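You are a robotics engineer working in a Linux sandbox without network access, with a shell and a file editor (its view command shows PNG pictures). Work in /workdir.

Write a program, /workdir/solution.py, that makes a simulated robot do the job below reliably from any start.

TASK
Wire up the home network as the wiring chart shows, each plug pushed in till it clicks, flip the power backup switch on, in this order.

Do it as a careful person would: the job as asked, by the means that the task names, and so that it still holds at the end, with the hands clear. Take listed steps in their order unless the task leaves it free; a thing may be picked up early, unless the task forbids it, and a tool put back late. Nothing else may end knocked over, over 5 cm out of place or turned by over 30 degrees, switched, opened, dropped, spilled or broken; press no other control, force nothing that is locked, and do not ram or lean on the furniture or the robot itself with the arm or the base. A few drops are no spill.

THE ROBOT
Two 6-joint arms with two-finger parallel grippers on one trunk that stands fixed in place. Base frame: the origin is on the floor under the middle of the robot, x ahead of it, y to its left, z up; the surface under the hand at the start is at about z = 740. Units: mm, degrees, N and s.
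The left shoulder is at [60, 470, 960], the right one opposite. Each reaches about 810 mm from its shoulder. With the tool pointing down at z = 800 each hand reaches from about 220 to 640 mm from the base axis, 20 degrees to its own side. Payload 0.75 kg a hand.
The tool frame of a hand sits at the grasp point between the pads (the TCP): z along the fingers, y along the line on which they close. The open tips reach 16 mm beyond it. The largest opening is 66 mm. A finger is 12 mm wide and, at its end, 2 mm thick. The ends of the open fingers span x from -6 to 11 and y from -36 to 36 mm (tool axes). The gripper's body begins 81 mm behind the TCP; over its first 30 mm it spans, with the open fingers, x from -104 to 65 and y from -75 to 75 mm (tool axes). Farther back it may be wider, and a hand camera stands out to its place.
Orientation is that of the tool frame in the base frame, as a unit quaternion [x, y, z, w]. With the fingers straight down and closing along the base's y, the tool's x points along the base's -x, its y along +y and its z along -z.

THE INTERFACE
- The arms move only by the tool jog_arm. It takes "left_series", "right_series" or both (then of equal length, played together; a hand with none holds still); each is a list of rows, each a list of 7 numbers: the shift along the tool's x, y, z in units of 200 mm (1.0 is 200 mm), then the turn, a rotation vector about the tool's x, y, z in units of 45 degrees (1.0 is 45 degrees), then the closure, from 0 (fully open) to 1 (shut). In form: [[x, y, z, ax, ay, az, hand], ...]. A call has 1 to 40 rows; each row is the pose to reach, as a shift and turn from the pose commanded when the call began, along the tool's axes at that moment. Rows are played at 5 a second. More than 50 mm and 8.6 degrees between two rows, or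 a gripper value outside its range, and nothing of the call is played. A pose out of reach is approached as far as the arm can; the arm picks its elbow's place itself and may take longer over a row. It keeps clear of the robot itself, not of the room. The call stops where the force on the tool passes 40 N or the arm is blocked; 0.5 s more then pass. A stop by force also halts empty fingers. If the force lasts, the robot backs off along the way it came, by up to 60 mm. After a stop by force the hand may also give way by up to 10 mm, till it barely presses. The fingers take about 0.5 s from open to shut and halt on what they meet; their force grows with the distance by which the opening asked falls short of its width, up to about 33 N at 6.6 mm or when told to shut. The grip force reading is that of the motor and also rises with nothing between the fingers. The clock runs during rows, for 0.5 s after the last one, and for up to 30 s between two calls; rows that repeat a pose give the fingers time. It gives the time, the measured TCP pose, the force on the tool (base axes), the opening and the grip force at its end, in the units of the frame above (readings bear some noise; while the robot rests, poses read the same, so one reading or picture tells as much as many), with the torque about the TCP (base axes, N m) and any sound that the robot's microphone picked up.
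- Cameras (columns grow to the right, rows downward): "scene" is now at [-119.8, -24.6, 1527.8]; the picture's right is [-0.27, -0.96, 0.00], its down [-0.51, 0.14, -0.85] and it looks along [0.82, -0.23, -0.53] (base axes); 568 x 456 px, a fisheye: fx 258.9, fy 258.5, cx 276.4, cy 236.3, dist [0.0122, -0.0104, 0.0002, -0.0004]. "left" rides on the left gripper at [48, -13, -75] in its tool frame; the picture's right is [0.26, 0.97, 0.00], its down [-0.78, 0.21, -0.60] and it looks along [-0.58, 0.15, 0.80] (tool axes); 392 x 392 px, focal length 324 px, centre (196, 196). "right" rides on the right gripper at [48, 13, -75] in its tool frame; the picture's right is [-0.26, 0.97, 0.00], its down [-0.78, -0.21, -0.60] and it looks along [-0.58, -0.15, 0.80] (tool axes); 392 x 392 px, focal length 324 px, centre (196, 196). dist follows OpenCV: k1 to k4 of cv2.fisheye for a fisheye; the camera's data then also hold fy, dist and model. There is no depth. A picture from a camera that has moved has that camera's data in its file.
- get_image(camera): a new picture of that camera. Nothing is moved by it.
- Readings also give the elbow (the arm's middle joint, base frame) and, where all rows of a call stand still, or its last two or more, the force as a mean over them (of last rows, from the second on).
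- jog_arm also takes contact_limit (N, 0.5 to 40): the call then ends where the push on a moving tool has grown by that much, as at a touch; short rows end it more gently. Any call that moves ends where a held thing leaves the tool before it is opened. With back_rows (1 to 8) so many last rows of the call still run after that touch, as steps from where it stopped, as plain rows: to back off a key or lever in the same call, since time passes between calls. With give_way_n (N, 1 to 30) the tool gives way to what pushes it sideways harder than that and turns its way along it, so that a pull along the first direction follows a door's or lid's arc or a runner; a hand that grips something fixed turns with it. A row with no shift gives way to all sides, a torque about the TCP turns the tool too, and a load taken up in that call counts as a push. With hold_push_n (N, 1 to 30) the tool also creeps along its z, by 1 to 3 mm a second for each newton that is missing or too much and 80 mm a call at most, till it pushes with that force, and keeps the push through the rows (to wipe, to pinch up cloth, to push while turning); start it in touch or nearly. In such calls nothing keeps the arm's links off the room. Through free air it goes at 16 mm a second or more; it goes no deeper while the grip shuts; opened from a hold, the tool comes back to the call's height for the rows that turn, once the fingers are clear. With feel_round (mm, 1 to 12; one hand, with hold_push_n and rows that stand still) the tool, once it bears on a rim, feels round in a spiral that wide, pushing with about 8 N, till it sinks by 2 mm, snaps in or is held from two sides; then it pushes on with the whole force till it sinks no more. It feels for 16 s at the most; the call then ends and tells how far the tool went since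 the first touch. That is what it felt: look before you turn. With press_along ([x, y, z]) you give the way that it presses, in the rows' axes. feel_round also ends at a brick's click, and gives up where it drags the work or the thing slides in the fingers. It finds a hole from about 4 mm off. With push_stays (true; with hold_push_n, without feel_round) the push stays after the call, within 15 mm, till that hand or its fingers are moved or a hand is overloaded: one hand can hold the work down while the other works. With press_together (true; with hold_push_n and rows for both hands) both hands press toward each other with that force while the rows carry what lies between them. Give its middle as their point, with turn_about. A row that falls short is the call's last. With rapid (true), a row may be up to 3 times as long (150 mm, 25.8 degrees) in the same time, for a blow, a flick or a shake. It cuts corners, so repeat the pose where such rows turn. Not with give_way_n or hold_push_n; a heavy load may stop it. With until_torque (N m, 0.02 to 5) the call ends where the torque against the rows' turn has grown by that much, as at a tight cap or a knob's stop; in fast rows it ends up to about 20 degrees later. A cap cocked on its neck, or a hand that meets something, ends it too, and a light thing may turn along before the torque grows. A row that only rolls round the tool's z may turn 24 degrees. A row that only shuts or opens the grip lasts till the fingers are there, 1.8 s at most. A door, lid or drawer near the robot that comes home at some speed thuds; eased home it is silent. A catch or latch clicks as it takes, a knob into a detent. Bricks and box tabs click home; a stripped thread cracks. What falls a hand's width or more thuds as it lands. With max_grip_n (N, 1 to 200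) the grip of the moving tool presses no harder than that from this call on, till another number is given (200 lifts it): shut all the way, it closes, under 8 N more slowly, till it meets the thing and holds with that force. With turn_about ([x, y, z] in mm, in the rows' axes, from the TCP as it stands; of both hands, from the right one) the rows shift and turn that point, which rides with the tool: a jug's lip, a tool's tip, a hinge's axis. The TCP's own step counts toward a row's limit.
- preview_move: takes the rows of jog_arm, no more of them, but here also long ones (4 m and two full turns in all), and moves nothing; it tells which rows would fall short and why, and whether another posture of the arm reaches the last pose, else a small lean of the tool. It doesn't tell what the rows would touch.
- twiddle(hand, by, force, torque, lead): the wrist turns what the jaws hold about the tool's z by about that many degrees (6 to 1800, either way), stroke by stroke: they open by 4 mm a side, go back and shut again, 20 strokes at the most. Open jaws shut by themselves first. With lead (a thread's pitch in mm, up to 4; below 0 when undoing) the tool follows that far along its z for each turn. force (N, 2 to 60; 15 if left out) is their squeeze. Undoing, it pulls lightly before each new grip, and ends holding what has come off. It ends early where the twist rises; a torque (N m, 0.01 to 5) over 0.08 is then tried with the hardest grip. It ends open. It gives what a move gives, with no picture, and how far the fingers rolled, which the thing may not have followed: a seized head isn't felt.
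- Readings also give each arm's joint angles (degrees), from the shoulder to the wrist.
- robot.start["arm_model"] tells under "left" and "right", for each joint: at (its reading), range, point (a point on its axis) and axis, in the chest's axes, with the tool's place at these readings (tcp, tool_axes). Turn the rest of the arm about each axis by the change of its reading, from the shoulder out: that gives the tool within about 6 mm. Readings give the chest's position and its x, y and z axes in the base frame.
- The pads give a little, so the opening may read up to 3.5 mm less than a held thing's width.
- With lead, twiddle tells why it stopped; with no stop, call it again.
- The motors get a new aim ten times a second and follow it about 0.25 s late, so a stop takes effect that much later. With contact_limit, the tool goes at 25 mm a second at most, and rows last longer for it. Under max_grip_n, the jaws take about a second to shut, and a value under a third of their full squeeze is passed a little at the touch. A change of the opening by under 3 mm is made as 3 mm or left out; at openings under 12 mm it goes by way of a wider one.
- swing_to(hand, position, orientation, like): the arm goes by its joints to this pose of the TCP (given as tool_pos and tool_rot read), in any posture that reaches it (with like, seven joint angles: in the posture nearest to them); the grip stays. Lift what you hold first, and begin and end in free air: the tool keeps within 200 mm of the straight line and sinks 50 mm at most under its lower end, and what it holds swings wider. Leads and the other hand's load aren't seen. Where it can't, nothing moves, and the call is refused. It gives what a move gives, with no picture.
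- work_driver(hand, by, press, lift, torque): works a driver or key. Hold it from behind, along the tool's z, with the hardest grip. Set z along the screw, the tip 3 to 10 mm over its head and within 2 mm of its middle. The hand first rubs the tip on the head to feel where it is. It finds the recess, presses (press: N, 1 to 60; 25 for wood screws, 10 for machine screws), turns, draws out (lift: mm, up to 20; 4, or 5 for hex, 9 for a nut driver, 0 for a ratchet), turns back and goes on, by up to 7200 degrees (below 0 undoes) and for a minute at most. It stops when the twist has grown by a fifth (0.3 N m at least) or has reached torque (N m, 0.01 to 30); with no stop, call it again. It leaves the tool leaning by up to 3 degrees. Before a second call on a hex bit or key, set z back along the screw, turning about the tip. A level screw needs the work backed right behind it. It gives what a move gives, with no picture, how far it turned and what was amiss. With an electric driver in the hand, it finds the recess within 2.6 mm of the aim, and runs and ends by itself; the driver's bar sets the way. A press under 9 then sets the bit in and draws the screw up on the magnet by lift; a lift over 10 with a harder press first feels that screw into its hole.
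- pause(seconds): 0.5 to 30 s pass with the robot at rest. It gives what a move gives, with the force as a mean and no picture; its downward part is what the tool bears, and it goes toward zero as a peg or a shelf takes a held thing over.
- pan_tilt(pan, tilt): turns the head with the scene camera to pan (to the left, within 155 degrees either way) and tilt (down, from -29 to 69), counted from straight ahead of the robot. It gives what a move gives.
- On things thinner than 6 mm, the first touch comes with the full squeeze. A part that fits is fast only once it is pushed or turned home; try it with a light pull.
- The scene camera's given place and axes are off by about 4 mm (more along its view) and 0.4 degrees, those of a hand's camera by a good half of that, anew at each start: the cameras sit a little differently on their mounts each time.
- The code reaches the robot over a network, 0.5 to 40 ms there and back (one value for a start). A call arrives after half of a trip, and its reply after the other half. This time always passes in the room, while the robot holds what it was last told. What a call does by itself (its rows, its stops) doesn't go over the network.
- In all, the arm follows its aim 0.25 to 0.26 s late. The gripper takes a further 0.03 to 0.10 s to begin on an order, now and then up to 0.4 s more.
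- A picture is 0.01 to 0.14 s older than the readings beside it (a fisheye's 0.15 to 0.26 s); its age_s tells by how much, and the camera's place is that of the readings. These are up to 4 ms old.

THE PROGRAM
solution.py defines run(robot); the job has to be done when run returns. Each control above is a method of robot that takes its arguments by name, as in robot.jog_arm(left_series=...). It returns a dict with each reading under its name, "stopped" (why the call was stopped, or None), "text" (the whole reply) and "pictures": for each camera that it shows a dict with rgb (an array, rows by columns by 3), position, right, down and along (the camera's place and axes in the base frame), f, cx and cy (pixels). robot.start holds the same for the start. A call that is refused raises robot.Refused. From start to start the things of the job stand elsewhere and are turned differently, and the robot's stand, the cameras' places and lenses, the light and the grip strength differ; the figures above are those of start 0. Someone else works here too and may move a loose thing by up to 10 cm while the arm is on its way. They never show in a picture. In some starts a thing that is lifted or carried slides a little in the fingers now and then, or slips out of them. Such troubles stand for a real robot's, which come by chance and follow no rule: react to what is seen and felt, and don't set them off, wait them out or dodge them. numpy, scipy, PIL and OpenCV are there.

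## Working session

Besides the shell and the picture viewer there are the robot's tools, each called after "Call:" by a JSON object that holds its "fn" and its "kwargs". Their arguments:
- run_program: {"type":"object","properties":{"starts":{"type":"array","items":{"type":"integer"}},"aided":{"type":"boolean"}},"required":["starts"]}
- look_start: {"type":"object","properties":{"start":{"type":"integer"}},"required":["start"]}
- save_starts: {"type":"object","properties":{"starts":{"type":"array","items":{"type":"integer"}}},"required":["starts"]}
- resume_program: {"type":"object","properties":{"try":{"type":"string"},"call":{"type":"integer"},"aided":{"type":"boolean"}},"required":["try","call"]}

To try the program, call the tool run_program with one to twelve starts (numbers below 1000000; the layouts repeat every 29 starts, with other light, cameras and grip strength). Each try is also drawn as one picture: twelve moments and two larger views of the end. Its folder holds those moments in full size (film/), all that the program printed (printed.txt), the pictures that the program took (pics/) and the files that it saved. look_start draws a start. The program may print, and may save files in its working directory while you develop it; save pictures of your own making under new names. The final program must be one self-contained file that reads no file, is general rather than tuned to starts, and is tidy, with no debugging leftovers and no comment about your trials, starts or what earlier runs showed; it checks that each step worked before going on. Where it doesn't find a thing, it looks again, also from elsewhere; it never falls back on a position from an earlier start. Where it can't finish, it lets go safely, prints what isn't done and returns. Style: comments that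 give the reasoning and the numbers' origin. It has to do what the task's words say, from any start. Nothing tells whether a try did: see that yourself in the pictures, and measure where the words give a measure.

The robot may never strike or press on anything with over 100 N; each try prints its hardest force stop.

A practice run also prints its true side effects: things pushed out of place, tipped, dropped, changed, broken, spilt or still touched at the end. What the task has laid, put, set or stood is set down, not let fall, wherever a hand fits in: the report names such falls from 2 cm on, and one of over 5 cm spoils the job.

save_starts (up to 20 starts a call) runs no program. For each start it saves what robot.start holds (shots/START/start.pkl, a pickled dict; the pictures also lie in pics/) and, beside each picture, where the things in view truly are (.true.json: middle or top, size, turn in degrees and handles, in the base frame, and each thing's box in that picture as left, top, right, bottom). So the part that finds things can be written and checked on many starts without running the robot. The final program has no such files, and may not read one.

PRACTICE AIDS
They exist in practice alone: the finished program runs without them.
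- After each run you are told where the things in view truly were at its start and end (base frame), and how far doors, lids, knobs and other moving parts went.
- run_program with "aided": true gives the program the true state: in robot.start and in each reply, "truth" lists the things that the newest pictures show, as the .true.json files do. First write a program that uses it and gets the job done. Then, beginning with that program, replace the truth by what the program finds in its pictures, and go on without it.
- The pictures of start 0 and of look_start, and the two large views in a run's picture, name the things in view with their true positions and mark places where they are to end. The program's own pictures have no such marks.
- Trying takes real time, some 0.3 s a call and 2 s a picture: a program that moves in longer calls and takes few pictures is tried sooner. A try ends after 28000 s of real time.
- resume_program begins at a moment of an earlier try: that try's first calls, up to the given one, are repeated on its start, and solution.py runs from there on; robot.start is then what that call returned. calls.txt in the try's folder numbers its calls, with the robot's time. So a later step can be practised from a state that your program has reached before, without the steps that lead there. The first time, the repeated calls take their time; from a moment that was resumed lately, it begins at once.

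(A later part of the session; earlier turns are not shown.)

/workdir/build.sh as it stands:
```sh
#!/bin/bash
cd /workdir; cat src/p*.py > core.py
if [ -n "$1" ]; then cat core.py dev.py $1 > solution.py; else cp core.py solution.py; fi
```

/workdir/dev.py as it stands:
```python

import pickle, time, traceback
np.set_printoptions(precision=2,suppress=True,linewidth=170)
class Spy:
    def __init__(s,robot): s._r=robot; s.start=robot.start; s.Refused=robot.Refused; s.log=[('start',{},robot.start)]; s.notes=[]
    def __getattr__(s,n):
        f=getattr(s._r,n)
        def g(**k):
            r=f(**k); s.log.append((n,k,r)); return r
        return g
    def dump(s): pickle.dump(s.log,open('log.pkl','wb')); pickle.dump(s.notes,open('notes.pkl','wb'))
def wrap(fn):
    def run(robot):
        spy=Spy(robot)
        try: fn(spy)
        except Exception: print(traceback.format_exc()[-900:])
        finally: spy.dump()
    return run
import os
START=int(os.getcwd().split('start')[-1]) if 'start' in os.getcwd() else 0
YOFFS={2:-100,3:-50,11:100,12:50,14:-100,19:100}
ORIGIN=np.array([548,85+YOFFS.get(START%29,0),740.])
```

View /workdir/v/a.png

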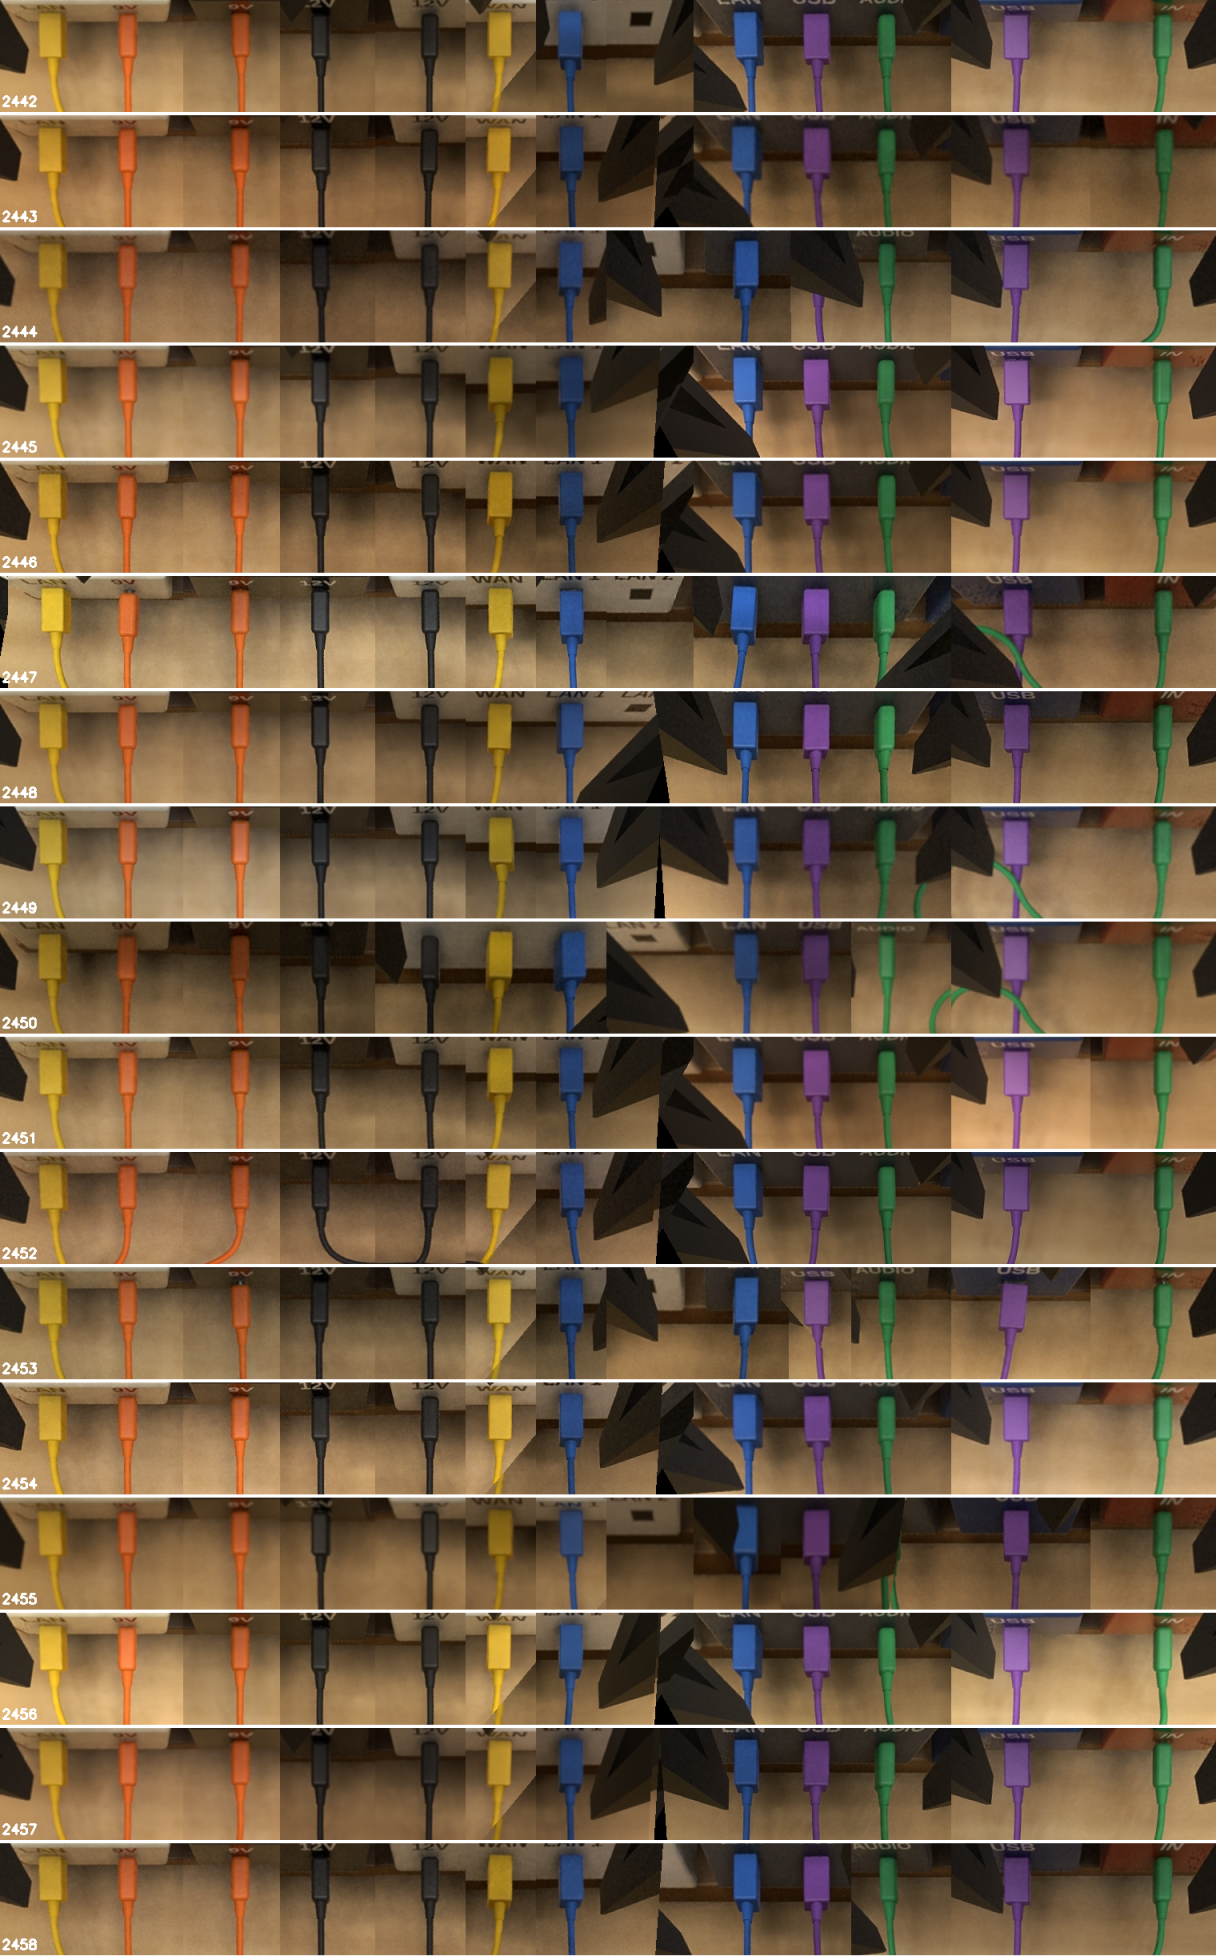

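```bash
cd /workdir && cat core.py chk.py > solution.py && echo "temporary measuring program in place; restore with ./build.sh"
```

```text
temporary measuring program in place; restore with ./build.sh
```

Call:
{"fn": "resume_program", "kwargs": {"try": "052_start2453", "call": 1180, "aided": true}}

```text
start 2453: the program ran to its end; ended at 1743 s after 15 calls; force stops 1, the hardest at 40 N; side effects: none; picture: runs/053_start2453/film.png
truly, at the start (base frame, mm): yellow network lead middle [312.0, 169.0, 743.0]; yellow network plug middle [430.0, 235.0, 746.0], turned -74.0 degrees; yellow network plug middle [447.0, 175.0, 746.0], turned -75.0 degrees; orange power lead middle [369.0, 101.0, 743.0]; orange power plug middle [465.0, 125.0, 746.0], turned -94.0 degrees; orange power plug middle [460.0, 63.0, 746.0], turned -94.0 degrees; black power lead middle [419.0, 325.0, 743.0]; black power plug middle [515.0, 353.0, 746.0], turned -92.0 degrees; black power plug middle [513.0, 291.0, 746.0], turned -92.0 degrees; blue network lead middle [267.0, -134.0, 743.0]; blue network plug middle [367.0, -86.0, 746.0], turned -81.0 degrees; blue network plug middle [377.0, -147.0, 746.0], turned -81.0 degrees; purple usb lead middle [278.0, -296.0, 743.0]; purple usb plug middle [370.0, -239.0, 745.0], turned -75.0 degrees; purple usb plug middle [387.0, -298.0, 745.0], turned -75.0 degrees; green audio lead middle [387.0, -43.0, 743.0]
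truly, at the end (base frame, mm): yellow network lead middle [427.0, 249.0, 759.0]; yellow network plug middle [536.0, 107.0, 780.0], turned -90.0 degrees; orange power lead middle [441.0, 306.0, 765.0]; black power lead middle [442.0, 186.0, 765.0]; black power plug middle [534.0, 151.0, 780.0], turned -90.0 degrees; blue network lead middle [433.0, 9.0, 761.0]; blue network plug middle [535.0, 63.0, 780.0], turned -90.0 degrees; blue network plug middle [535.0, -46.0, 780.0], turned -90.0 degrees; purple usb lead middle [434.0, -148.0, 763.0]; purple usb plug middle [534.0, -215.0, 780.0], turned -90.0 degrees; green audio lead middle [428.0, -212.0, 762.0]; green audio plug middle [536.0, -307.0, 780.0], turned -90.0 degrees; blue tape gun middle [412.0, 614.0, 769.0], turned 10.0 degrees; network card middle [484.0, -612.0, 778.0], turned -90.0 degrees; graphics card middle [540.0, -614.0, 782.0], turned -90.0 degrees; disk drive middle [588.0, -615.0, 786.0], turned -90.0 degrees
2453 yel-0.5 yel+0.5 ora+0.0 ora-1.0 bla+0.0 bla+0.0 blu-0.5 blu-0.5 pur+0.5 pur+0.5 gre+0.0 gre+0.0
```

Call:
{"fn": "resume_program", "kwargs": {"try": "052_start2452", "call": 1285, "aided": true}}

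```text
start 2452: the program ran to its end; ended at 1975 s after 15 calls; force stops 0; side effects: none; picture: runs/054_start2452/film.png
truly, at the start (base frame, mm): yellow network lead middle [349.0, 262.0, 744.0]; yellow network plug middle [475.0, 287.0, 746.0], turned -95.0 degrees; yellow network plug middle [484.0, 229.0, 746.0], turned -93.0 degrees; orange power lead middle [435.0, 53.0, 743.0]; orange power plug middle [497.0, -27.0, 746.0], turned -92.0 degrees; black power lead middle [361.0, 337.0, 744.0]; black power plug middle [434.0, 406.0, 746.0], turned -64.0 degrees; black power plug middle [458.0, 349.0, 746.0], turned -64.0 degrees; blue network lead middle [271.0, -195.0, 744.0]; blue network plug middle [359.0, -120.0, 746.0], turned -60.0 degrees; blue network plug middle [359.0, -157.0, 747.0], turned -46.0 degrees; purple usb lead middle [311.0, -254.0, 744.0]; purple usb plug middle [420.0, -238.0, 745.0], turned -95.0 degrees; purple usb plug middle [408.0, -290.0, 745.0], turned -93.0 degrees; green audio lead middle [298.0, 37.0, 743.0]; green audio plug middle [418.0, 42.0, 746.0], turned -102.0 degrees
truly, at the end (base frame, mm): yellow network lead middle [427.0, 254.0, 758.0]; yellow network plug middle [535.0, 107.0, 780.0], turned -90.0 degrees; orange power lead middle [464.0, 349.0, 775.0]; black power lead middle [476.0, 147.0, 772.0]; black power plug middle [534.0, 151.0, 780.0], turned 112.0 degrees; blue network lead middle [438.0, -14.0, 762.0]; blue network plug middle [535.0, 63.0, 780.0], turned -89.0 degrees; blue network plug middle [535.0, -46.0, 780.0], turned -90.0 degrees; purple usb lead middle [439.0, -129.0, 764.0]; purple usb plug middle [533.0, -89.0, 779.0], turned -90.0 degrees; purple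 usb plug middle [534.0, -214.0, 780.0], turned -90.0 degrees; green audio lead middle [428.0, -222.0, 761.0]; green audio plug middle [536.0, -307.0, 780.0], turned -90.0 degrees; blue tape gun middle [412.0, 614.0, 769.0], turned 10.0 degrees; network card middle [484.0, -612.0, 778.0], turned -90.0 degrees; graphics card middle [540.0, -614.0, 782.0], turned -90.0 degrees
2452 yel-0.5 yel-0.5 ora+0.0 ora+0.0 bla+0.0 bla+0.0 blu-0.5 blu-0.5 pur-0.5 pur+0.5 gre+0.0 gre+0.0
```

Call:
{"fn": "resume_program", "kwargs": {"try": "052_start2456", "call": 1493, "aided": true}}

```text
start 2456: the program ran to its end; ended at 2213 s after 15 calls; force stops 2, the hardest at 40 N; side effects: none; picture: runs/055_start2456/film.png
truly, at the start (base frame, mm): yellow network lead middle [375.0, 198.0, 744.0]; yellow network plug middle [479.0, 283.0, 746.0], turned -61.0 degrees; yellow network plug middle [506.0, 228.0, 746.0], turned -69.0 degrees; orange power lead middle [344.0, 110.0, 744.0]; orange power plug middle [436.0, 119.0, 746.0], turned -106.0 degrees; orange power plug middle [435.0, 63.0, 746.0], turned -101.0 degrees; black power lead middle [310.0, 284.0, 743.0]; black power plug middle [380.0, 355.0, 746.0], turned -63.0 degrees; black power plug middle [408.0, 300.0, 746.0], turned -63.0 degrees; blue network lead middle [350.0, -123.0, 743.0]; blue network plug middle [456.0, -94.0, 746.0], turned -91.0 degrees; blue network plug middle [455.0, -156.0, 746.0], turned -91.0 degrees; purple usb lead middle [278.0, -271.0, 743.0]; purple usb plug middle [384.0, -248.0, 745.0], turned -94.0 degrees; purple usb plug middle [379.0, -310.0, 745.0], turned -94.0 degrees; green audio lead middle [384.0, 35.0, 743.0]
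truly, at the end (base frame, mm): yellow network lead middle [428.0, 248.0, 757.0]; yellow network plug middle [536.0, 107.0, 780.0], turned -90.0 degrees; orange power lead middle [443.0, 307.0, 762.0]; black power lead middle [441.0, 186.0, 766.0]; black power plug middle [534.0, 220.0, 780.0], turned -90.0 degrees; black power plug middle [534.0, 151.0, 780.0], turned -90.0 degrees; blue network lead middle [434.0, 11.0, 759.0]; blue network plug middle [535.0, 63.0, 779.0], turned -90.0 degrees; blue network plug middle [535.0, -46.0, 780.0], turned -90.0 degrees; purple usb lead middle [434.0, -153.0, 761.0]; purple usb plug middle [534.0, -215.0, 780.0], turned -90.0 degrees; green audio lead middle [430.0, -229.0, 763.0]; green audio plug middle [536.0, -307.0, 780.0], turned -90.0 degrees; blue tape gun middle [412.0, 614.0, 769.0], turned 10.0 degrees; network card middle [484.0, -612.0, 778.0], turned -90.0 degrees; graphics card middle [540.0, -614.0, 782.0], turned -90.0 degrees
truly, parts that move: power backup switch turns from -11 (shut) to 11 (open) degrees: 10.9 at the start, 10.9 to 10.9 on the way, 10.9 at the end
2456 yel+0.5 yel+0.5 ora+0.0 ora+0.0 bla+0.0 bla+0.0 blu-0.5 blu-0.5 pur-0.5 pur+0.5 gre+0.0 gre+0.0
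```

```bash
cd /workdir && ./build.sh && cmp solution.py final_047.py && cmp solution.py runs/052_start2458/solution.py && echo "final solution restored"
```

```text
final solution restored
```

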